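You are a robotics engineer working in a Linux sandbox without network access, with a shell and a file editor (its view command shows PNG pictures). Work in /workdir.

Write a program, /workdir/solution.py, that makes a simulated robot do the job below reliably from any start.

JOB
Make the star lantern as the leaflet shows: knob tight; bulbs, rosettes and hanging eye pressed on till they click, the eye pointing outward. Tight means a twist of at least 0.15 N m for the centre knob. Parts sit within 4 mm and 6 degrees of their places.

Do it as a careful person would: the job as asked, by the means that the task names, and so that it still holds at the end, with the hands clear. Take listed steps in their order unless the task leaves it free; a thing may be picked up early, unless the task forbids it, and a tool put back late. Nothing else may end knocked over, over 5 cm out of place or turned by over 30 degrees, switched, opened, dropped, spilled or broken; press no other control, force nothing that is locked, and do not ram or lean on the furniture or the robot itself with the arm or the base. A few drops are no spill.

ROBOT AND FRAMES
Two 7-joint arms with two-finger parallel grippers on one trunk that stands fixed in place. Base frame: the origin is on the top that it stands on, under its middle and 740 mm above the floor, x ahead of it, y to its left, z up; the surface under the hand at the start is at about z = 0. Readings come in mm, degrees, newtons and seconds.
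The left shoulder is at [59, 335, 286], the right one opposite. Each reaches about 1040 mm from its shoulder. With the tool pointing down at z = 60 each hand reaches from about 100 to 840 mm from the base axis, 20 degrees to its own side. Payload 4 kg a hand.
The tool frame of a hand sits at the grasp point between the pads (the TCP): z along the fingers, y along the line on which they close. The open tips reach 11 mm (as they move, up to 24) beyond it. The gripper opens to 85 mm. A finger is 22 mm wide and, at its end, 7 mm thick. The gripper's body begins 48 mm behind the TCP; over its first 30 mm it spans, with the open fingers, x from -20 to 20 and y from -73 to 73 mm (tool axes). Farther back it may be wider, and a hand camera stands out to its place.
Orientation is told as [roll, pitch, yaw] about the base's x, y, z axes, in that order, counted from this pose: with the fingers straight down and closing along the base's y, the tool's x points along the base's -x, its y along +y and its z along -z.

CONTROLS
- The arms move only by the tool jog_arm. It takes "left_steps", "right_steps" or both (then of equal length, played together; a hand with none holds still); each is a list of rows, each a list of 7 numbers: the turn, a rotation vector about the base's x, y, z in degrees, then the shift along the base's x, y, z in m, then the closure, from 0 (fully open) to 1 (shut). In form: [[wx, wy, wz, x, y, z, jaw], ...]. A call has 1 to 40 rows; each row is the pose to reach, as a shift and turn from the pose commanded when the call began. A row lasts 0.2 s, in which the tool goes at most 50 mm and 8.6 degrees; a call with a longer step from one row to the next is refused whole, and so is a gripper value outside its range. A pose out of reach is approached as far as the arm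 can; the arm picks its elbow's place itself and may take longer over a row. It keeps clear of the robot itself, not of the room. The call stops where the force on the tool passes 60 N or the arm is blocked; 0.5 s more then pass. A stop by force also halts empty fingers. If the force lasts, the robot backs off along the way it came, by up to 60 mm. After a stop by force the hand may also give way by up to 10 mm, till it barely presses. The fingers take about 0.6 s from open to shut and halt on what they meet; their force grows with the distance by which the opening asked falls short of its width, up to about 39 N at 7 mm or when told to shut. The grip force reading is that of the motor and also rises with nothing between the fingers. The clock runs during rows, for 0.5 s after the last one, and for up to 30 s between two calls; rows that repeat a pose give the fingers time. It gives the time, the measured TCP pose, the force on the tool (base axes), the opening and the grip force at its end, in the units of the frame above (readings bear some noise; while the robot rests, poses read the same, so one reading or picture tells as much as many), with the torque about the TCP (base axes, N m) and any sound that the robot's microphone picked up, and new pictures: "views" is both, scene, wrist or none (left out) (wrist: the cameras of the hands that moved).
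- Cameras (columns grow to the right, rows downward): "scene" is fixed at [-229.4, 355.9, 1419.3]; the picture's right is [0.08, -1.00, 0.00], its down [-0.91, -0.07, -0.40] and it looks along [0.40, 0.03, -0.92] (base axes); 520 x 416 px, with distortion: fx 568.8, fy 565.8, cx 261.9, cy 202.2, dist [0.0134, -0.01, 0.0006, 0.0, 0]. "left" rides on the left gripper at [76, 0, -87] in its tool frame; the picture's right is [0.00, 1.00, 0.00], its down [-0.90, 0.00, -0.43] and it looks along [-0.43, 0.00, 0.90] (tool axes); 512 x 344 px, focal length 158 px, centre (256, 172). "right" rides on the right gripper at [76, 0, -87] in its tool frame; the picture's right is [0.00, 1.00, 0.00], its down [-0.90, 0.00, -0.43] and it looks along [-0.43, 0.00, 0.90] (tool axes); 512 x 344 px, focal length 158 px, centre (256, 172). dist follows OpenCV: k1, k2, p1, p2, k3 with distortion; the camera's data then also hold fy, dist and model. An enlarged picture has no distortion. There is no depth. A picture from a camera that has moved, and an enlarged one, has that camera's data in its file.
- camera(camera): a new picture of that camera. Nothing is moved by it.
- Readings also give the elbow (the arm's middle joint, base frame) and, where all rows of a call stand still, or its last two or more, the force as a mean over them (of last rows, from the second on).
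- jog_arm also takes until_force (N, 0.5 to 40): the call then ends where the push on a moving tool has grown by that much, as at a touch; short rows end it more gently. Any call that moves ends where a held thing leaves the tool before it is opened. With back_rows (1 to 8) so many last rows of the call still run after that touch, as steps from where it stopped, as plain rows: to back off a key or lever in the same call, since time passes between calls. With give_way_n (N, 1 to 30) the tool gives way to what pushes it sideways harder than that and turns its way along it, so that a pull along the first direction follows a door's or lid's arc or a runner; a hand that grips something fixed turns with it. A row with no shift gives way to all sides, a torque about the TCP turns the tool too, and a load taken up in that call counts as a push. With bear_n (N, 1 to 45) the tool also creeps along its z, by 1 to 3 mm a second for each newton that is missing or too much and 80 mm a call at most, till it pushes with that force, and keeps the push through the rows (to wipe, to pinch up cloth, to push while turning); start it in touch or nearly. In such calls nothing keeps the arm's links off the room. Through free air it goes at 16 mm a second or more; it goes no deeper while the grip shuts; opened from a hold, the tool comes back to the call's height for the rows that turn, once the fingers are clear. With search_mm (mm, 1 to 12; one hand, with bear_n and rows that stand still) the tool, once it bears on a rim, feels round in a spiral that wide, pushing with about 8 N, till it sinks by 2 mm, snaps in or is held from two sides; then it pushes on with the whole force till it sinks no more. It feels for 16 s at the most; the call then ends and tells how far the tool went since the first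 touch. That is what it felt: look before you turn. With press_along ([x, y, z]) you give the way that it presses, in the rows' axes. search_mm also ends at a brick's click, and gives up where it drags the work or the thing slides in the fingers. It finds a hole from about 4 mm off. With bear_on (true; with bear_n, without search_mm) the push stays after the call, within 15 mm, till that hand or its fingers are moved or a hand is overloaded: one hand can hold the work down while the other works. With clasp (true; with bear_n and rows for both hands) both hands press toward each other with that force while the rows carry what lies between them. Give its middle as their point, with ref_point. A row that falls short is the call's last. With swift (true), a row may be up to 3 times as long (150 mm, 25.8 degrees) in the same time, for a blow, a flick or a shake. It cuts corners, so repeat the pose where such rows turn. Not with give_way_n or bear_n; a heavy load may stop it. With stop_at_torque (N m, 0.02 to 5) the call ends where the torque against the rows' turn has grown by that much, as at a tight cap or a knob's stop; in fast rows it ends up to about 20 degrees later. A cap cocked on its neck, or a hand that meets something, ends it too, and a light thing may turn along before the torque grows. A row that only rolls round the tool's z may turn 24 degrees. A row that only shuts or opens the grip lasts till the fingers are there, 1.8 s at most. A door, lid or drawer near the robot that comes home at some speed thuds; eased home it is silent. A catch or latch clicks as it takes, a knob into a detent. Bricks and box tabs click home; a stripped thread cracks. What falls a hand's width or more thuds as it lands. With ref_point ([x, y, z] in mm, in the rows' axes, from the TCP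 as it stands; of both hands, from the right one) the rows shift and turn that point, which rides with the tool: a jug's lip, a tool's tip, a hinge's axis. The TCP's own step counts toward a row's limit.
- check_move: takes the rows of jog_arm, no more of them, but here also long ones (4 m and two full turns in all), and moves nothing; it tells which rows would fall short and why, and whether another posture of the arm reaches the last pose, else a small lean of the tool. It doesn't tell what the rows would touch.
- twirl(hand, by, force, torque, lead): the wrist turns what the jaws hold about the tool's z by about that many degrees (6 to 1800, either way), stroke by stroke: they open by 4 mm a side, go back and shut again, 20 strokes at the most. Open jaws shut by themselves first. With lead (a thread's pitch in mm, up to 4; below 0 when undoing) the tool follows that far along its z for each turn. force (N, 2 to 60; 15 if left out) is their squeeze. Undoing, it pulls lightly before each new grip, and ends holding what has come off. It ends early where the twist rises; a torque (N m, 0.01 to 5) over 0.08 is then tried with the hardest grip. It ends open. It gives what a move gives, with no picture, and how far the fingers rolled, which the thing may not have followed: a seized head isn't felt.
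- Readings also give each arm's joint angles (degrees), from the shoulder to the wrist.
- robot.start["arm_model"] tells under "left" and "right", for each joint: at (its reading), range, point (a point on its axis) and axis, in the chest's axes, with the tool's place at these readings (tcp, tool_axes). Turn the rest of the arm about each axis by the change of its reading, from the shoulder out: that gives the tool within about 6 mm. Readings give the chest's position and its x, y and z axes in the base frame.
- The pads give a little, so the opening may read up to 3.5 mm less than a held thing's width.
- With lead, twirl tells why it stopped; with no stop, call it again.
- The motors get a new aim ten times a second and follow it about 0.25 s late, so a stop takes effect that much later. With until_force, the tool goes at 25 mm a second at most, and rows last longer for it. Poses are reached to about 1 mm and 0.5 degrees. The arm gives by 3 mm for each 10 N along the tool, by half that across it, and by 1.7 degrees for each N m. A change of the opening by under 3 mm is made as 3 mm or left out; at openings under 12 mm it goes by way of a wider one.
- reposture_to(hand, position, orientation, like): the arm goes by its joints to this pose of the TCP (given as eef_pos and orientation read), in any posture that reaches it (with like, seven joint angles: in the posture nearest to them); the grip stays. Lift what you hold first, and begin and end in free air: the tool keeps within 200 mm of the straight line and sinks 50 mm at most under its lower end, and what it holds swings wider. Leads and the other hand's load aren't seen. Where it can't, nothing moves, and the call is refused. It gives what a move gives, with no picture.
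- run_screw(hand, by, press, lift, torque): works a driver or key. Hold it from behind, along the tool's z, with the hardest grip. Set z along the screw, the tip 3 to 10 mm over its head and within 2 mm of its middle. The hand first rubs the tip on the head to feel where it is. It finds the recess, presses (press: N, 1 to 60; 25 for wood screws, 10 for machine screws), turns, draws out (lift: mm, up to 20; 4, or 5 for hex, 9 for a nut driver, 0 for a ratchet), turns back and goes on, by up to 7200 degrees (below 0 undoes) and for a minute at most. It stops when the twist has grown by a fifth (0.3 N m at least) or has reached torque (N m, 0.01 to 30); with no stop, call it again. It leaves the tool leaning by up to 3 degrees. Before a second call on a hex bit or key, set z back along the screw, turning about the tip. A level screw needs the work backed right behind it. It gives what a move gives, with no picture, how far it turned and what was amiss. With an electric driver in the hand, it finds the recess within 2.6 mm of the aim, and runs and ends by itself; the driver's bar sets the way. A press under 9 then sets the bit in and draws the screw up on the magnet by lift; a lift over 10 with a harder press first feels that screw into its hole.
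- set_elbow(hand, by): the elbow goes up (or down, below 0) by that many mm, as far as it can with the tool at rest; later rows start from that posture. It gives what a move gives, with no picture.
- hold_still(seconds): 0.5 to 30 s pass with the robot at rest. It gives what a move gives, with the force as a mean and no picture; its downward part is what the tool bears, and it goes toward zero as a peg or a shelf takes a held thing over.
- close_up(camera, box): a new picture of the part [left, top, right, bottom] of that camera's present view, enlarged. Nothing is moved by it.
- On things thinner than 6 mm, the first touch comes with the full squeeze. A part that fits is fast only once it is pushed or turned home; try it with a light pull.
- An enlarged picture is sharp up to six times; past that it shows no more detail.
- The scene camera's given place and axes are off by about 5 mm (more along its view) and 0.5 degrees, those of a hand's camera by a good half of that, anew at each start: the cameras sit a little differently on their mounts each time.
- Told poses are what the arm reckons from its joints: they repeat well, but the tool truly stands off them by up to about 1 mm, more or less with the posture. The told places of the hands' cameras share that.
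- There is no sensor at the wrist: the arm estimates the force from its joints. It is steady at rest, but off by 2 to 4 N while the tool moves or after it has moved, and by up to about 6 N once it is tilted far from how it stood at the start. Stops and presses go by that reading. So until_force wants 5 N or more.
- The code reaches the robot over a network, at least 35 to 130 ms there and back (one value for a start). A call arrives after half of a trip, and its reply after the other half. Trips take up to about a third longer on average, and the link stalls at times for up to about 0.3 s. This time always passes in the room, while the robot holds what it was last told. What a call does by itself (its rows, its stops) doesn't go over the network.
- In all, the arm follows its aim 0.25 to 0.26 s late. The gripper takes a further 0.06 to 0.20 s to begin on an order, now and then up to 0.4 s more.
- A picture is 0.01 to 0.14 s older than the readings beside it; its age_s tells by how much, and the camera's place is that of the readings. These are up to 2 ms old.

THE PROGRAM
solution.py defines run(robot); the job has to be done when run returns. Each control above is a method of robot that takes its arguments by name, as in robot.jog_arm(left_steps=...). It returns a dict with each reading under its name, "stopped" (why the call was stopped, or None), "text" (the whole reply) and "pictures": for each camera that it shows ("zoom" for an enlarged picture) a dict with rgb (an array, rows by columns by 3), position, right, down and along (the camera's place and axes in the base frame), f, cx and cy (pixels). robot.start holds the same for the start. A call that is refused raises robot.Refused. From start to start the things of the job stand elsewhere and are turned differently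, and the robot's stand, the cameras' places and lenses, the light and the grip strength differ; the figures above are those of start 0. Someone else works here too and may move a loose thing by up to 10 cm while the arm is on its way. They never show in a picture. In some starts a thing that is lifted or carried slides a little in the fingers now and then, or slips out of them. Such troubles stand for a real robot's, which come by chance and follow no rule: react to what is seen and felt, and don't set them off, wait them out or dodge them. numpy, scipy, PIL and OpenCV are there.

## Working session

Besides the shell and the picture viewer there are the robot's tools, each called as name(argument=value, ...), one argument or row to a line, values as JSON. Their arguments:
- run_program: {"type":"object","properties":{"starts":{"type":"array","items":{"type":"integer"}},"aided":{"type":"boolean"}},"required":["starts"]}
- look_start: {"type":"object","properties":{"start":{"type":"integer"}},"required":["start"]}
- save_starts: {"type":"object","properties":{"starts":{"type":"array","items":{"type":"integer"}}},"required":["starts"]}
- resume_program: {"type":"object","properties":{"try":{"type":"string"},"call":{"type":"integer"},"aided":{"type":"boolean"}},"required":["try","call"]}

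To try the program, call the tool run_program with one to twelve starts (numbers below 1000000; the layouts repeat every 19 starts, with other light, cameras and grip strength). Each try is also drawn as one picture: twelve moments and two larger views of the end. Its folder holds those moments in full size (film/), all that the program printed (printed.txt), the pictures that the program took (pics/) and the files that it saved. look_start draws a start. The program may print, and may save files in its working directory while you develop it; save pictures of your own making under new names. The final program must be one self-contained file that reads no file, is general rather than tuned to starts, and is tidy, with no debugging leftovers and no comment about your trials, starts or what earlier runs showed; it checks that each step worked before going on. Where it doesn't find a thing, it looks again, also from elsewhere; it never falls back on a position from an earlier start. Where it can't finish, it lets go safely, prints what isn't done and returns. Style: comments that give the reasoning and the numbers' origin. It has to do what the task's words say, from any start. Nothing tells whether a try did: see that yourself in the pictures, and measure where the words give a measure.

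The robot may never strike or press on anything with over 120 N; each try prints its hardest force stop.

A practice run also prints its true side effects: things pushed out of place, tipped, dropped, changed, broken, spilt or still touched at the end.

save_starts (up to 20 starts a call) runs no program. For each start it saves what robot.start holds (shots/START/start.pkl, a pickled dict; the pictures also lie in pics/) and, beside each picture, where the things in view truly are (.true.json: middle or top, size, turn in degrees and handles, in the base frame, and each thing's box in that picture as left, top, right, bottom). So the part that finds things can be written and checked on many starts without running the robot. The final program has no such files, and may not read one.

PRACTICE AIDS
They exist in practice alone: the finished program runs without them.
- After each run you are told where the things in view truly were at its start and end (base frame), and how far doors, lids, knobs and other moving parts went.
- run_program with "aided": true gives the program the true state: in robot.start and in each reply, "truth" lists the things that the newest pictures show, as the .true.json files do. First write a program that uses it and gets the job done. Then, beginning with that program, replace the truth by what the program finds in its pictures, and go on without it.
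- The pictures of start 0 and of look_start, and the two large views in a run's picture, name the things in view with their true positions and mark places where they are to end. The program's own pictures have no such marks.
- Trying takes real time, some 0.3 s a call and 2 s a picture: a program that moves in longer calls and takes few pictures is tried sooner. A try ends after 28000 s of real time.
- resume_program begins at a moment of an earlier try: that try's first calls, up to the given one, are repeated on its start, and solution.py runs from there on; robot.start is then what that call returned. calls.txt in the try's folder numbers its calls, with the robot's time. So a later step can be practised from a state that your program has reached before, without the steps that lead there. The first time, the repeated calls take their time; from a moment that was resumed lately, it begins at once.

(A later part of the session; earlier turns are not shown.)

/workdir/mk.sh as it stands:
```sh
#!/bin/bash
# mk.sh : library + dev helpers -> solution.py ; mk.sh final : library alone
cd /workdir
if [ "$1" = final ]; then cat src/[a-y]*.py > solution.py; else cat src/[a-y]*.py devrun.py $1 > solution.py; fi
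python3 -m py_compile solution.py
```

```bash
cd /workdir && cat src/i_work.py src/j_job.py devrun.py
```

```text
# ---------------------------------------------------------------------------------------------
# Moving about and keeping track of things
# ---------------------------------------------------------------------------------------------

# Camera stations as bearing, distance and twist from a shoulder. Between them they see round the
# fingers and the robot's posts. The first is out of the other arm's way, and the idle hand waits there.
STATIONS = [(55, 390, 0), (20, 390, 75), (20, 390, -100), (-30, 400, 0)]
CLOSER_STATIONS = [(25, 560, 0), (-10, 520, 60), (-10, 480, -90), (-45, 520, 0), (-45, 360, -90), (30, 330, 90)]


@dataclass
class Load:
    hand: Hand
    kind: Kind
    held: np.ndarray  # the part in the tool's frame

    @property
    def pose(self):
        return self.hand.pose @ self.held

    @property
    def bodies(self):
        return bodies_of(moved(self.pose, self.kind.shape))


class Workplace:
    """The two hands and what is known of the table, the frame and the loose parts."""

    def __init__(self, robot):
        self.robot = robot
        self.hands = [Hand(robot, "left"), Hand(robot, "right")]
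        self.table = Table()
        self.frame = None
        self.mounted = []
        self.loose = {kind: [] for kind in KINDS}
        self.load = None

    def lantern(self):
        """The frame with all that is on it so far."""
        parts = [carry(seat, body) for kind, seat in self.mounted for body in bodies_of(kind.shape)]
        return [("red", TAB), *dyed("solid", WHEEL + STUDS + parts)]

    def restack(self):
        self.table.stack(bodies_of(moved(levelled(self.frame), self.lantern())))

    def is_mounted(self, kind, point):
        return any(own is kind and length(kind.middle(self.frame @ seat) - point) < 25 for own, seat in self.mounted)

    def check_load(self):
        if self.load and abs(self.load.hand.width - self.load.kind.width) > 4:
            raise Setback("it slipped out of the fingers")

    def routes(self, hand, goal):
        """Ways straight up, round the shoulder and straight down, the lowest and easiest first."""
        balls = hand_balls(max(hand.width, FULL_OPENING * (1 - hand.jaw)))
        if self.load and self.load.hand is hand:
            corners = carry(self.load.held, np.vstack(bodies_of(self.load.kind.shape)))
            balls = np.vstack([balls, [(*corner, 0, 10) for corner in corners[::len(corners) // 30 + 1]]])
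        dip = max((balls[:, 3] - balls[:, :3] @ pose[2, :3]).max() for pose in (hand.aim, goal))
        lowest = max(hand.aim[2, 3], goal[2, 3], Table.LOW + 12 + dip)
        routes = []
        for rise in (0, 40, 80, 130, 180, 240):
            up, over = at_height(hand.aim, lowest + rise), at_height(goal, lowest + rise)
            level = hand.sweep(up, over)
            cost = effort(self.table, hand, np.array(level), balls).max() + rise / 300
            routes.append((cost, straight(hand.aim, up, 30, 8) + level + straight(over, goal, 30, 8) + [goal]))
        return [route for _, route in sorted(routes, key=lambda entry: entry[0])]

    def follow_route(self, hand, goal):
        """Goes to the goal if the arm can follow one of the best routes there."""
        route = next((route for route in self.routes(hand, goal)[:3] if hand.reaches(route)), None)
        if route is None:
            return False
        hand.parked = False
        stopped = hand.play(route)["stopped"]
        self.check_load()
        if stopped:
            raise Setback("the arm was stopped on its way")
        return length(hand.pose[:3, 3] - goal[:3, 3]) < 4

    def travel(self, hand, goal):
        for other in self.hands:
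            if other is not hand:
                self.park(other)
        # Where the arm can't get there as it stands, it may from the easy posture in front of it.
        if not (self.follow_route(hand, goal)
                or self.follow_route(hand, hand.station(0, 420, 0, 220)) and self.follow_route(hand, goal)):
            hand.shunned.append(goal)
            raise Setback("the arm couldn't reach")

    def park(self, hand):
        if not hand.parked:
            hand.set_opening(FULL_OPENING)
            goal = hand.station(*STATIONS[0])
            if not self.follow_route(hand, goal):
                hand.move(at_height(hand.aim, goal[2, 3]))
                hand.play(hand.sweep(hand.aim, goal))
            hand.parked = True

    def go_over(self, point, distance, hands, avoid=None):
        """Brings a camera over the point, with another turn than the pose `avoid`. Gives its hand."""
        choices = []
        for hand in hands:
            for lean in (CAMERA_LEAN, 5, 45):
                poses = viewpoints(hand, point, distance, lean)
                swing = np.abs(hand.posture(poses)[2] - hand.posture(hand.aim)[2])
                cost = effort(self.table, hand, poses, hand_balls(FULL_OPENING)) + swing / 600
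                # The hand that can reach down there is likely to be the one that takes the part.
                cost += abs(lean - CAMERA_LEAN) / 50 + 0.5 * hand.parked
                cost += 0.7 * min(hand.strain(viewpoints(hand, point, 130, 0)).min(), 1)
                if avoid is not None:
                    cost += 3 * ((poses[:, :3, :3] * avoid[:3, :3]).sum((1, 2)) > 1.5)
                choices.append((cost.min(), hand, poses[cost.argmin()]))
        _, hand, pose = min(choices, key=lambda choice: choice[0])
        if not self.load:
            hand.set_opening(FULL_OPENING)
        self.travel(hand, pose)
        return hand

    def first_survey(self):
        """Maps the table from above all that may stand on it."""
        views = []
        for hand in self.hands:
            hand.play(hand.sweep(hand.aim, hand.station(*STATIONS[0])))
        for hand in self.hands:
            for station in STATIONS:
                goal = hand.station(*station)
                hand.play(hand.sweep(hand.aim, goal) + [goal])
                views.append(hand.look())
            hand.play(hand.sweep(hand.aim, hand.station(*STATIONS[0])))
            hand.parked = True
        self.frame, score = max((match(view, dyed("wood", WHEEL), [flat_pose(*view.eye[:2, 3], yaw)
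                                                                   for yaw in range(0, 72, 9)], 500)
                                 for view in views), key=lambda found: found[1])
        if score < 0.35:
            raise Setback("the frame isn't in sight")
        parts = [(point, kind.size) for kind in KINDS for point in self.note_sightings(kind, views)]
        self.table.draw(views, self.frame, parts, [np.zeros(3), *(hand.shoulder for hand in self.hands)])
        self.restack()

    def search_table(self, kind, closer):
        """Looks over the whole table again; if `closer`, from lower down and from other places."""
        views = []
        for hand in self.hands:
            hand.set_opening(FULL_OPENING)
            for station in CLOSER_STATIONS if closer else STATIONS:
                goal = hand.station(*station, 170 if closer else 290)
                if effort(self.table, hand, goal, hand_balls(FULL_OPENING)) < 2:
                    self.travel(hand, goal)
                    views.append(hand.look())
        self.note_sightings(kind, views)

    def note_sightings(self, kind, views):
        """Lists the likeliest places of such parts, two more than there are. Gives those without the two."""
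        places = []
        for point, _ in sorted((seen for view in views for seen in sightings(view, kind)), key=lambda seen: -seen[1]):
            if not self.is_mounted(kind, point) and all(length(point - other) > kind.size / 2 for other in places):
                places.append(point)
        missing = sum(own is kind for own, _ in STEPS[len(self.mounted):])
        self.loose[kind] = places[:missing + 2]
        return places[:missing]

    def fit_frame(self, hand):
        """Measures the frame from where the hand is; False if it isn't where it was.

        Its height and tilt are fitted too: that takes up the arm's own errors in this posture.
        """
        view = hand.look(hidden=self.load.bodies if self.load else ())
        guess = levelled(self.frame)
        pose, share = fit_pose(view, self.lantern(), guess, guess, (8, 8, 1.5, 0.4, 0.4, 4), (10, 5, 2.5, 1.2, 1))
        if share > 0.45:
            self.frame = pose
        return share > 0.45

    def find_frame(self, hands, headings=range(-30, 31, 6)):
        """Seeks the frame from above, within reach of someone's push from where it last was."""
        last = None
        for _ in range(3):
            hand = self.go_over(self.frame[:3, 3], 330, hands, last)
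            view = hand.look(hidden=self.load.bodies if self.load else ())
            guesses = [levelled(self.frame) @ turn(z=yaw) for yaw in headings]
            self.frame, _ = match(view, self.lantern(), guesses, 140)
            if self.fit_frame(hand):
                self.table.renew(view, self.frame, bodies_of(moved(self.frame, self.lantern())))
                return self.restack()
            last = hand.pose
        raise Setback("the frame isn't in sight")

    def calibrate(self, hand):
        """Finds how the camera sits on the hand: seen from several sides, the frame must stay in one place."""
        line = self.frame[:3, 3] - hand.shoulder * [1, 1, 0]
        point = self.frame[:3, 3] + unit(line) * (np.clip(length(line), 380, 560) - length(line))
        goals = []
        for lean in (45, 0):
            poses = viewpoints(hand, point, 240, lean)
            poses = poses[effort(self.table, hand, poses, hand_balls(FULL_OPENING)) < 0.3]
            poses = poses[np.argsort(hand.posture(poses)[2] * (1 if lean else -1))]
            goals += list(poses[[0, len(poses) // 2, -1]]) if len(poses) > 2 else []
        views = []
        for goal in goals:
            self.travel(hand, goal)
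            views.append(hand.look())
        if len(views) > 3:
            frame = levelled(self.frame)
            # The mounts are told to be off by about 3 mm and 0.3 degrees.
            x, share = fit_outlines(
                views, self.lantern(),
                lambda x: [inverse(view.told @ nudge(x[3:])) @ frame @ flat_pose(*x[:3]) for view in views],
                (8, 8, 4, 3, 3, 3, 0.4, 0.4, 0.4), (10, 6, 4, 2, 1, 1))
            if share < 0.45:
                raise Setback("the frame has moved")
            hand.mount, self.frame = nudge(x[3:]), frame @ flat_pose(*x[:3])

    def measure_lying(self, view, kind, guess):
        """The exact pose of a part that lies on the table close to the guess, or None."""
        pivot = shift(*kind.middle(guess))
        pose, share = fit_pose(view, kind.solid, guess, pivot, (6, 6, 0.01, 0.01, 0.01, 10), (7, 4, 2, 1.5))
        return pose if share > 0.5 else None

    def inspect(self, kind, point):
        """The pose of the part at or, if it has been moved, near that point; None if there is none."""
        last = None
        for _ in range(2):
            hand = self.go_over(point, 260, self.hands, last)
            whole, last = hand.look(), hand.pose
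            others = [place for place, _ in sorted(sightings(whole, kind), key=lambda seen: -seen[1])
                      if 15 < length(place - point) < 150 and not self.is_mounted(kind, place)]
            for place in [point, *others[:3]]:
                view = hand.look(place, kind.size + 70)
                guess, score = locate(view, kind, place, 20)
                pose = self.measure_lying(view, kind, guess) if score > 0.55 else None
                if pose is not None:
                    bodies = bodies_of(moved(pose, kind.shape) + moved(self.frame, self.lantern()))
                    self.table.renew(whole, self.frame, bodies)
                    self.restack()
                    return pose
        return None

    def find(self, kind):
        """The pose of a loose part of that kind."""
        for search in range(3):
            if search:
                self.search_table(kind, closer=search > 1)
            while self.loose[kind]:
                pose = self.inspect(kind, self.loose[kind][0])
                self.loose[kind].pop(0)
                if pose is not None:
                    middle = kind.middle(pose)
                    self.loose[kind] = [middle] + [place for place in self.loose[kind] if length(place - middle) > 15]
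                    return pose
        raise Setback("it isn't in sight")


# ---------------------------------------------------------------------------------------------
# The job
# ---------------------------------------------------------------------------------------------

class Job(Workplace):
    def take(self, kind, plan):
        hand = plan.hand
        hand.set_opening(kind.width + SPREAD)
        self.travel(hand, shift(z=30) @ plan.start @ plan.grip)
        pose = self.measure_lying(hand.look(kind.middle(plan.start), kind.size + 30), kind, plan.start)
        if pose is None:
            raise Setback("it has been moved")
        goal = pose @ plan.grip
        hand.move(shift(z=22) @ goal, rest=1)
        hand.move(goal, step=5, rest=1, until_force=8)
        if hand.pose[2, 3] > goal[2, 3] + 2.5:
            raise Setback("the fingers came down on something")
        hand.open_to(0)
        if abs(hand.width - kind.width) > 2.5:
            hand.open_to(kind.width + SPREAD)
            raise Setback("the fingers missed it")
        # The fingers push it to their middle.
        held = inverse(hand.pose) @ pose
        self.load = Load(hand, kind, shift(y=-held[1, 3]) @ held)
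        hand.move(shift(z=35) @ hand.aim, step=12, rest=1)
        self.check_load()
        self.measure_load(kind.solid)

    def measure_load(self, shape):
        """Measures how the part sits in the fingers."""
        hand, kind = self.load.hand, self.load.kind
        view = hand.look(kind.middle(self.load.pose), kind.size + 25)
        pivot = hand.pose @ shift(z=tip_reach(kind.width) - kind.depth)
        pose, share = fit_pose(view, shape, self.load.pose, pivot, (2, 1, 0.5, 0.5, 2, 3), (4, 2, 1.2, 1))
        if share > 0.4:
            self.load.held = inverse(hand.pose) @ pose
        return share > 0.4

    def let_go(self, hand, kind):
        self.load = None
        hand.open_to(kind.width + SPREAD)
        hand.move(shift(z=35) @ hand.aim, step=12, rest=1)

    def put_down(self, spot):
        hand, kind = self.load.hand, self.load.kind
        goal = spot @ inverse(self.load.held)
        self.travel(hand, shift(z=8) @ goal)
        hand.move(shift(z=-3) @ goal, step=2, until_force=6)
        self.loose[kind][:1] = [kind.middle(spot)]
        self.let_go(hand, kind)

    def height_over(self, seat):
        return (inverse(self.frame @ seat) @ self.load.pose)[2, 3]

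    def insert(self, seat):
        """Brings the load over its socket, post or peg and lowers it till it rests."""
        hand, kind = self.load.hand, self.load.kind

        def tool(height):
            return self.frame @ shift(z=height) @ seat @ inverse(self.load.held)

        for _ in range(3):
            self.travel(hand, tool(kind.mouth + 20))
            if not self.fit_frame(hand):
                self.find_frame([hand])
                continue
            behind = dyed(None, bodies_of(moved(inverse(self.load.pose) @ self.frame, self.lantern())))
            self.measure_load(behind + kind.solid if kind.size > 100 else kind.shape)
            hand.move(tool(kind.mouth + 4), step=8, rest=1)
            hand.clicked = False
            hand.move(tool(kind.rest - 3), step=1.5, until_force=6)
            # Feeling round for the hole drags the frame along if the part is already in it.
            for _ in range(2):
                self.check_load()
                if self.height_over(seat) > kind.rest + 3:
                    hand.press(7, rows=2, search_mm=4)
            if self.height_over(seat) <= kind.rest + 3:
                return
        raise Setback("it wouldn't go on")

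    def press_home(self, hand):
        for force in (14, 18, 22, 26):
            if not hand.clicked:
                hand.press(force)

    def screw_tight(self, hand):
        for _ in range(10):
            reply = hand.note(self.robot.twirl(hand=hand.side, by=360, lead=1.0, torque=0.25))
            hand.resync()
            hand.set_opening(hand.width)
            if reply["stopped"]:
                break
        hand.open_to(0)
        for _ in range(3):
            hand.move(hand.aim @ turn(z=12), swing=2, bear_n=8, stop_at_torque=0.3)

    def check_seated(self, hand, kind, seat):
        self.fit_frame(hand)
        due = self.frame @ seat
        behind = dyed(None, bodies_of(moved(inverse(seat), self.lantern())))
        view = hand.look(kind.middle(due), kind.size + 25)
        pose, share = fit_pose(view, behind + kind.solid if kind.size > 100 else kind.shape, due, due,
                               (1, 1, 2, 2, 2, 3), (4, 2, 1.2, 1))

    def mount(self, kind, seat):
        for _ in range(3):
            pose = self.find(kind)
            plan = choose_plan(self.table, self.hands, kind, pose, levelled(self.frame) @ seat)
            self.take(kind, plan)
            if plan.direct:
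                break
            self.put_down(plan.goal)
        else:
            raise Setback("no grip suits it")
        seat = inverse(levelled(self.frame)) @ plan.goal
        self.insert(seat)
        if kind is CENTRE_KNOB:
            self.screw_tight(plan.hand)
        elif kind.rest > 0:
            self.press_home(plan.hand)
        self.let_go(plan.hand, kind)
        self.loose[kind].pop(0)
        self.check_seated(plan.hand, kind, seat)
        self.mounted.append((kind, seat))
        self.restack()

    def recover(self):
        """After a setback: lays down what is still held, and notes where to look for what isn't."""
        if not self.load:
            return
        hand, kind = self.load.hand, self.load.kind
        if abs(hand.width - kind.width) > 4:
            self.loose[kind][:1] = [kind.middle(self.load.pose) * [1, 1, 0] + [0, 0, 8]]
            self.load = None
            return
        spots = spots_for(self.table, kind, self.load.pose[:3, 3])
        if not kind.upright:
            # It has to be laid down with the same side up as it was taken.
            across = inverse(self.load.held)[:3, 1]
            spots = np.concatenate([spots @ turn(z=math.degrees(math.atan2(across[1], across[0])) + yaw)
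                                    for yaw in (90, -90)], 1)
        costs = grip_costs(self.table, hand, kind, spots, inverse(self.load.held)[None])[..., 0]
        costs += np.linspace(0, 0.5, len(spots))[:, None]
        self.put_down(spots[np.unravel_index(costs.argmin(), costs.shape)])

    def persist(self, what, step, *arguments):
        """Tries the step until it works; False if it doesn't."""
        for _ in range(6):
            try:
                self.recover()
                step(*arguments)
                return True
            except Setback as setback:
                print(f"{what}: {setback}")
        return False

    def prepare(self):
        self.first_survey()
        self.find_frame(self.hands, range(0, 360, 6))
        for hand in sorted(self.hands, key=lambda hand: hand.parked):
            self.calibrate(hand)

    def build(self):
        if self.persist("frame", self.prepare):
            for kind, seat in STEPS[len(self.mounted):]:
                if not self.persist(kind.name, self.mount, kind, seat):
                    break
        for hand in self.hands:
            self.park(hand)


def run(robot):
    Job(robot).build()


# ---- dev only ----
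import pickle as _pk, time as _tm
_lg=open('log.txt','w')
np.set_printoptions(precision=1,suppress=True,linewidth=200)
def P(*a): print(*a,file=_lg,flush=True)
_st={'n':0,'job':None,'pic':''}
class Spy:
    def __init__(s,r): s.r=r; s.start=r.start; s.Refused=r.Refused; s.last=r.start
    def __getattr__(s,name):
        f=getattr(s.r,name)
        def g(**k):
            out=f(**k); _st['n']+=1
            for c,p in (out.get('pictures') or {}).items():
                nm=_st['pic']=f"p{_st['n']:04d}"; j=_st['job']
                q={a:b for a,b in p.items()}; q['rgb']=cv2.imencode('.png',p['rgb'])[1]
                q['reply']={a:b for a,b in s.last.items() if a not in('pictures','truth','arm_model')}; q['side']=k['camera']
                if j:
                    h=j.hands[k['camera']=='right']; q.update(mount=h.mount,gains=h.gains,frame=j.frame,mounted=[(a.name,b) for a,b in j.mounted],load=j.load and (j.load.kind.name,j.load.held))
                _pk.dump(q,open(nm+'.pkl','wb'))
            if name=='check_move' and 'fall short' in out['text']: P('   short:',out['text'][:230])
            if 'left_eef_pos' in out:
                s.last=out; sd=k.get('hand') or ('left' if 'left_steps' in k else 'right')
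                opt={a:b for a,b in k.items() if not a.endswith('_steps') and a not in('press_along','hand')}
                ex=[l for l in out['text'].split('\n') if not l.startswith(('time_s','left_','right_','chest ','stopped')) and 'joints allow' not in l]
                if opt or out['stopped'] or ex:
                    j=_st['job']; h=''
                    if j and j.load and _st.get('seat') is not None:
                        j.load.hand.note(out); h=(inverse(j.frame@_st['seat'])@j.load.pose)[:3,3]
                    P(f"   c{_st['n']} t{out['time_s']:.0f}",name[:5],opt,h,'F',out[sd+'_force'],'Mz',out[sd+'_moment'][2],'w',out[sd+'_gripper_width'],out[sd+'_finger_force'],(out['stopped'] or '')[:130].replace('the force on the tool changed by as much as was asked; the commanded pose now lies on the row','touch'),ex or '')
            return out
        return g
def six(a,b):
    d=inverse(a)@b; return np.r_[d[:3,3],rotation_vector(d)]
import inspect as _in
_fp=fit_pose
def fit_pose(view,shape,guess,pivot,spread,reaches):
    p,s=_fp(view,shape,guess,pivot,spread,reaches); d=inverse(pivot)@p@inverse(guess)@pivot
    P('  ',_st['pic'],_in.stack()[1].function,f'{s:.2f}',np.r_[d[:3,3],rotation_vector(d)]); return p,s
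_fo=fit_outlines
def fit_outlines(views,*a):
    x,s=_fo(views,*a)
    if len(views)>1: P('   calib',len(views),f'{s:.2f}',np.round(x,2).tolist())
    return x,s
_lo=locate
def locate(view,kind,point,radius):
    p,s=_lo(view,kind,point,radius)
    if _in.stack()[1].function!='sightings': P('  ',_st['pic'],'locate',point[:2],f'{s:.2f}',kind.middle(p)[:2])
    return p,s
_cp=choose_plan
def choose_plan(table,hands,kind,pose,seat):
    p=_cp(table,hands,kind,pose,seat); h=p.hand; b=hand_balls(kind.width+SPREAD)
    f=lambda T:f'lean {lean_of(T):.0f} post {np.array(h.posture(T)).round()} str {h.strain(T):.2f} intr {table.intrusion(T,b):.2f}'
    P(f'   plan {p.cost:.2f}',h.side,'direct' if p.direct else f'RELAY {p.goal[:2,3]}','|',f(p.start@p.grip),'|',f(p.goal@p.grip)); return p
_mo=Job.mount
def _mount(s,kind,seat):
    _st['seat']=None; P(f"== {len(s.mounted)} {kind.name} c{_st['n']} t{s.robot.last['time_s']:.0f} frame",s.frame[:2,3],f'{heading(s.frame):.1f}')
    _pk.dump(dict(frame=s.frame,mounted=[(KINDS.index(k),q) for k,q in s.mounted],loose=[s.loose[k] for k in KINDS],hands=[(h.mount,h.gains,h.parked,h.jaw,h.aim) for h in s.hands],table=(np.packbits(s.table.bare),np.packbits(s.table.foreign),cv2.imencode('.png',s.table.tall.astype(np.uint16))[1])),open(f"state{_st['n']}.pk",'wb'))
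    try: return _mo(s,kind,seat)
    except Setback as e: P('   SETBACK',f"c{_st['n']}",e); raise
Job.mount=_mount
_ins=Job.insert
def _insert(s,seat): _st['seat']=seat; return _ins(s,seat)
Job.insert=_insert
_run=run
def run(robot):
    import os
    global Job
    spy=Spy(robot); J=Job
    if 'arm_model' not in robot.start:
        d,n=open('/workdir/resume.txt').read().split(); now=robot.start
        spy.start=_pk.load(open(f"/workdir/shots/{int(d.split('start')[1])%19}/start.pkl",'rb')); spy.last=now; _st['n']=int(n)
        q=_pk.load(open(f'/workdir/runs/{d}/state{n}.pk','rb')); j=J(spy); _st['job']=j
        j.frame=q['frame']; j.mounted=[(KINDS[k],p) for k,p in q['mounted']]; j.loose=dict(zip(KINDS,q['loose']))
        for h,v in zip(j.hands,q['hands']): h.note(now); h.mount,h.gains,h.parked,h.jaw,h.aim=v
        t=j.table; t.bare,t.foreign=(np.unpackbits(b)[:t.bare.size].reshape(t.bare.shape)>0 for b in q['table'][:2]); t.tall=cv2.imdecode(q['table'][2],-1).astype(float); j.restack()
        j.prepare=lambda:None
    else:
        j=J(spy); _st['job']=j
    Job=lambda r:j
    try: _run(spy)
    finally: P('END',len(j.mounted),f"c{_st['n']} t{spy.last['time_s']:.0f}",'frame',j.frame[:2,3],f'{heading(j.frame):.1f}','cpu',round(_tm.process_time()))
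```

```bash
cd /workdir; cat dev.py t1.py t4.py mont.py
```

```text
import glob,pickle,os,sys,json,types,time
from mont import mont
for f in sorted(glob.glob('/workdir/src/[a-y]*.py')): exec(compile(open(f).read(),f,'exec'))
np.set_printoptions(precision=2,suppress=True,linewidth=160)
def ld(d,n): return pickle.load(open(glob.glob(f'/workdir/runs/{d}/{n}.pkl' if os.path.isdir(f'/workdir/runs/{d}') else f'/workdir/runs/{d}*/{n}.pkl')[0],'rb'))
def draw(view,shape,pose,k=1,im=None):
    if im is None: im=cv2.resize(np.clip(view.rgb[:,:,::-1],0,255).astype(np.uint8),None,fx=k,fy=k,interpolation=cv2.INTER_CUBIC)
    ic=inverse(view.eye)@pose
    p,n,c=outline(view,shape,ic,3.0)
    if len(p)==0: return im
    px=view.to_pixels(carry(ic,p)); o=find_edges(view,px,n,c,3)
    for q,oo in zip(px,o):
        col=(0,0,255) if not np.isfinite(oo) else (0,255,0) if abs(oo)<1.2 else (0,255,255)
        cv2.circle(im,tuple(np.round(((q+.5)*k-.5)*8).astype(int)),int(5*k),col,-1,shift=3)
    return im
def fit_dims(views,make,d0,placing,nx,reaches=(3,2,1,1,.7),ds=3.0,xs=None):
    """joint fit of dims and poses; samples are re-expressed on the vertices by nearest segment"""
    from scipy.optimize import least_squares
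    d=np.array(d0,float); x=np.zeros(nx); xs=np.full(nx,10.) if xs is None else np.array(xs,float)
    for reach in reaches:
        M=[]
        sh=make(d); shs=[make(d+e*0.01) for e in np.eye(len(d))]
        V=np.vstack([c for _,c in sh]); dV=np.stack([(np.vstack([c for _,c in s])-V)/0.01 for s in shs],-1)
        for v,ic in zip(views,placing(x)):
            p,n,c=outline(v,sh,ic,3.0)
            if not len(p): M.append(None); continue
            # find supporting vertex pairs
            A=[];B=[];o=0
            for _,cn in sh:
                r=cv2.convexHull(v.to_pixels(carry(ic,cn)).astype(np.float32),returnPoints=False)[:,0]; A+=list(r+o); B+=list(np.roll(r,-1)+o); o+=len(cn)
            A=np.array(A);B=np.array(B); E=V[B]-V[A]
            t=np.clip(((p[:,None]-V[A])*E).sum(-1)/np.maximum((E*E).sum(-1),1e-9),0,1); k=np.linalg.norm(V[A]+t[...,None]*E-p[:,None],axis=-1).argmin(1); t=t[np.arange(len(p)),k]
            dp=dV[A[k]]*(1-t)[:,None,None]+dV[B[k]]*t[:,None,None]
            s=carry(ic,p); px=v.to_pixels(s); off=find_edges(v,px,n,c,int(np.clip(reach*v.f/np.median(s[:,2]),3,60))); ok=np.isfinite(off)
            M.append((p[ok],dp[ok],n[ok],((px*n).sum(1)+off)[ok]))
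        def res(y):
            return np.concatenate([(v.to_pixels(carry(ic,m[0]+m[1]@(y[nx:]-d)))*m[2]).sum(1)-m[3] for v,ic,m in zip(views,placing(y[:nx]),M) if m]+[(y[nx:]-d0)/ds,y[:nx]/xs])
        y=np.r_[x,d]
        for it in range(4):
            e=res(y); w=1/np.sqrt(1+(e/max(1,reach*1.5))**2)/3; w[-len(y):]=1
            r=least_squares(lambda y:res(y)*w,y,max_nfev=3); y=r.x
        x=y[:nx]; d=y[nx:]; r.fun=res(y)
    print('n',len(r.fun),'median px',np.median(np.abs(r.fun)))
    return x,d
def pose_of(r,side):
    p=shift(*r[side+'_eef_pos']); p[:3,:3]=Rotation.from_euler('xyz',r[side+'_orientation'],degrees=True).as_matrix()@DOWN[:3,:3]; return p
def view_of(d,n,side,mount=np.eye(4),gains=(1,1,1)):
    p=ld(d,n); T=pose_of(p['reply'],side)
    return View(p,mount,gains,[carry(T,b) for b in finger_bodies(p['reply'][side+'_gripper_width'])]),T
def shade(v,im=None):
    if im is None: im=np.clip(v.rgb[:,:,::-1]*1.3,0,255).astype(np.uint8).copy()
    cv2.drawContours(im,cv2.findContours(cv2.resize(v.blind,im.shape[1::-1]),cv2.RETR_LIST,cv2.CHAIN_APPROX_NONE)[0],-1,(255,0,255),1); return im
ML=nudge([-3.29,-1.72,0.08,0.09,0.16,-0.07]); MR=nudge([-1.18,-0.3,2.08,0.02,0.14,0.08])
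def classes(v):
    im=np.zeros((*v.size,3),np.uint8)
    for n,c in dict(solid=(128,0,128),table=(90,60,30),white=(255,255,255),wood=(60,110,160),gold=(0,170,200),yellow=(0,255,255),green=(0,200,0),red=(0,0,255),pink=(200,120,255),blue=(255,80,0)).items(): im[v.masks[n]]=c
    im[v.blind>0]//=3
    return im

def start_of(n): return pickle.load(open(f'/workdir/shots/{n%19}/start.pkl','rb'))
def truth_of(n):
    out={}
    for f in glob.glob(f'/workdir/shots/{n%19}/pics/*.true.json'):
        for t in json.load(open(f))['things']: out[(t['name'],tuple(t['centre']))]=t
    return list(out.values())
def survey_of(run,n):
    s=start_of(n); vs=[]
    for f in sorted(glob.glob(f'/workdir/runs/{run}_start{n}/[lr][0-9].pkl')):
        nm=os.path.basename(f)[:-4]; side='left' if nm[0]=='l' else 'right'
        vs.append(view_of(f'{run}_start{n}',nm,side,np.eye(4),Hand(types.SimpleNamespace(start=s),side).gains)[0])
    return vs
from dev import *
RUNS=[('014',k) for k in (0,10,18,11,12,13,14,16,17)]+[('012',k) for k in (1,2,3,4,5,6,7,8,9)]
def world(run,n):
    f=f'/tmp/w{run}_{n}.pkl'; vs=survey_of(run,n)
    if not os.path.exists(f):
        F=max((match(v,dyed('wood',WHEEL),[flat_pose(*v.eye[:2,3],y) for y in range(0,72,12)],500) for v in vs),key=lambda m:m[1])[0]
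        L={}
        for k in KINDS:
            L[k.name]=[]
            for p,sc in sorted([s for v in vs for s in sightings(v,k)],key=lambda s:-s[1]):
                if all(length(p-q)>k.size/2 for q,_ in L[k.name]): L[k.name].append((p,sc))
        pickle.dump((F,L),open(f,'wb'))
    F,L=pickle.load(open(f,'rb'))
    r=types.SimpleNamespace(start=start_of(n)); H=[Hand(r,'left'),Hand(r,'right')]
    t=Table(); t.draw(vs,F,[(p,k.size) for k in KINDS for p,_ in L[k.name][:sum(kk is k for kk,_ in STEPS)]],[H[0].shoulder,H[1].shoulder,np.zeros(3)])
    return vs,F,L,H,t
def pic(t):
    h=np.zeros(t.bare.shape)
    for l,d in zip(t.LEVELS,t.distances): h[d==0]=l
    im=cv2.applyColorMap(np.clip(np.sqrt(h/300)*255,0,255).astype(np.uint8),cv2.COLORMAP_TURBO)
    return im
if __name__=='__main__':
  ims=[]
  for run,n in RUNS:
    t0=time.time(); vs,F,L,H,t=world(run,n); t1=time.time()
    t.stack([carry(F,b) for b in WHEEL+STUDS+[TAB]]); im=pic(t)
    for k in KINDS:
        for p,sc in L[k.name]: cv2.putText(im,k.name[0],tuple(int(v) for v in t.cell(p)[::-1]),0,.5,(255,255,255),1)
    ims.append(im[::-1,::-1][50:,:])
    print(n,[' '.join(f'{min(s,.99):.2f}'[1:] for _,s in L[k.name][:2+sum(kk is k for kk,_ in STEPS)]) for k in KINDS],round(t1-t0,1),round(time.time()-t1,2))
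  if 0: mont([np.ascontiguousarray(i) for i in ims[:6]],2,size=(1050,500))
from t1 import *
# offline plans from truth
NM={'yellow star point':YELLOW_POINT,'red star point':RED_POINT,'green star point':GREEN_POINT,'fairy bulb':BULB,'centre flower':CENTRE_FLOWER,'white rosette':WHITE_ROSETTE}
for run,n in RUNS[:9:2]+[('012',3)]:
    vs,F,L,H,t=world(run,n); done=[]; line=f'{n}:'; t0=time.time()
    for k,seat in STEPS:
        if not L[k.name]: continue
        p,_=L[k.name].pop(0)
        v=min((v for v in vs if (lambda q:(q>10).all() and (q<[500,330]).all() and not v.blind[int(q[1]),int(q[0])])(v.project(p))),key=lambda v:length(v.eye[:2,3]-p[:2]))
        X,sc=locate(v,k,p,10); t.bare|=t.disc(p,k.size/2+3)
        t.stack([carry(F,b) for b in WHEEL+STUDS+[TAB]+done])
        pl=choose_plan(t,H,k,X,F@seat); done+=[carry(seat,b) for b in bodies_of(k.shape)]
        line+=f' {k.name[0]}{pl.hand.side[0].upper()}{"" if pl.direct else "*"}{pl.cost:.1f}/{lean_of(pl.start@pl.grip):.0f}'
    print(line,round(time.time()-t0))
import cv2,numpy as np,sys,glob,os
def mont(files,cols,out='v/t.png',size=(512,344),rot=False,label=True):
    a=[]
    for f in files:
        im=cv2.imread(f) if isinstance(f,str) else f
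        if rot: im=cv2.rotate(im,cv2.ROTATE_180)
        im=cv2.resize(im,size,interpolation=cv2.INTER_AREA if im.shape[1]>size[0] else cv2.INTER_CUBIC)
        if label and isinstance(f,str): cv2.putText(im,os.path.basename(f)[:-4],(3,14),0,0.5,(0,255,255),1)
        a.append(im)
    while len(a)%cols: a.append(a[0]*0)
    cv2.imwrite(out,np.vstack([np.hstack(a[i:i+cols]) for i in range(0,len(a),cols)]))
if __name__=='__main__':
    d=sys.argv[1]; cols=int(sys.argv[2]); w=int(os.environ.get('W',512))
    fs=[]
    for n in sys.argv[3:]: fs+=sorted(glob.glob(f'{d}/{n}.png'))
    mont(fs,cols,out=os.environ.get('O','v/t.png'),size=(w,w*344//512),rot=bool(os.environ.get('ROT')))
```

```bash
cd /workdir && ./mk.sh
```

```text
(no output)
```

run_program(
  starts=[15],
)

```text
start 15: the program ran to its end; ended at 1328 s after 832 calls; force stops 0; side effects: none; picture: runs/015_start15/film.png
truly, at the start (base frame, mm): yellow star point middle [284.0, 196.0, 11.0], turned -89.0 degrees; red star point middle [536.0, 226.0, 11.0], turned -80.0 degrees; green star point middle [460.0, 344.0, 11.0], turned -90.0 degrees; green star point middle [414.0, 212.0, 11.0], turned -91.0 degrees; red star point middle [304.0, 354.0, 11.0], turned -74.0 degrees; centre flower middle [630.0, -466.0, 7.0], turned -105.0 degrees; fairy bulb middle [147.0, -219.0, 9.0], turned 46.0 degrees; fairy bulb middle [276.0, -231.0, 9.0], turned -71.0 degrees; fairy bulb middle [633.0, -362.0, 9.0], turned -29.0 degrees; fairy bulb middle [201.0, -310.0, 9.0], turned -1.0 degrees; fairy bulb middle [274.0, -353.0, 9.0], turned 129.0 degrees; white rosette middle [196.0, -379.0, 11.0], turned -48.0 degrees; white rosette middle [494.0, -295.0, 11.0], turned 125.0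 degrees; white rosette middle [389.0, -372.0, 11.0], turned -28.0 degrees; white rosette middle [696.0, -334.0, 11.0], turned 166.0 degrees; white rosette middle [410.0, -246.0, 11.0], turned -139.0 degrees
truly, at the end (base frame, mm): yellow star point middle [473.0, -42.0, 18.0], turned 0.0 degrees; red star point middle [417.0, -117.0, 18.0], turned -73.0 degrees; green star point middle [328.0, 6.0, 19.0], turned 144.0 degrees; green star point middle [327.0, -89.0, 18.0], turned -144.0 degrees; red star point middle [418.0, 36.0, 19.0], turned 72.0 degrees; centre flower middle [392.0, -41.0, 23.0], turned -55.0 degrees; fairy bulb middle [411.0, 16.0, 26.0], turned -113.0 degrees; fairy bulb middle [344.0, -76.0, 26.0], turned 7.0 degrees; fairy bulb middle [344.0, -5.0, 26.0], turned 145.0 degrees; fairy bulb middle [453.0, -41.0, 26.0], turned -100.0 degrees; white rosette middle [348.0, 98.0, 19.0], turned -32.0 degrees; white rosette middle [494.0, -295.0, 11.0], turned 125.0 degrees; white rosette middle [511.0, -127.0, 19.0], turned 26.0 degrees; white rosette middle [696.0, -334.0, 11.0], turned 166.0 degrees; white rosette middle [511.0, 45.0, 19.0], turned -119.0 degrees; centre knob middle [393.0, -41.0, 39.0], turned -70.0 degrees
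bulb: the arm couldn't reach
flower: it has been moved
flower: it has been moved
rosette: the arm couldn't reach
rosette: the arm couldn't reach
rosette: the arm couldn't reach
rosette: the arm couldn't reach
rosette: the arm couldn't reach
rosette: the arm couldn't reach
```

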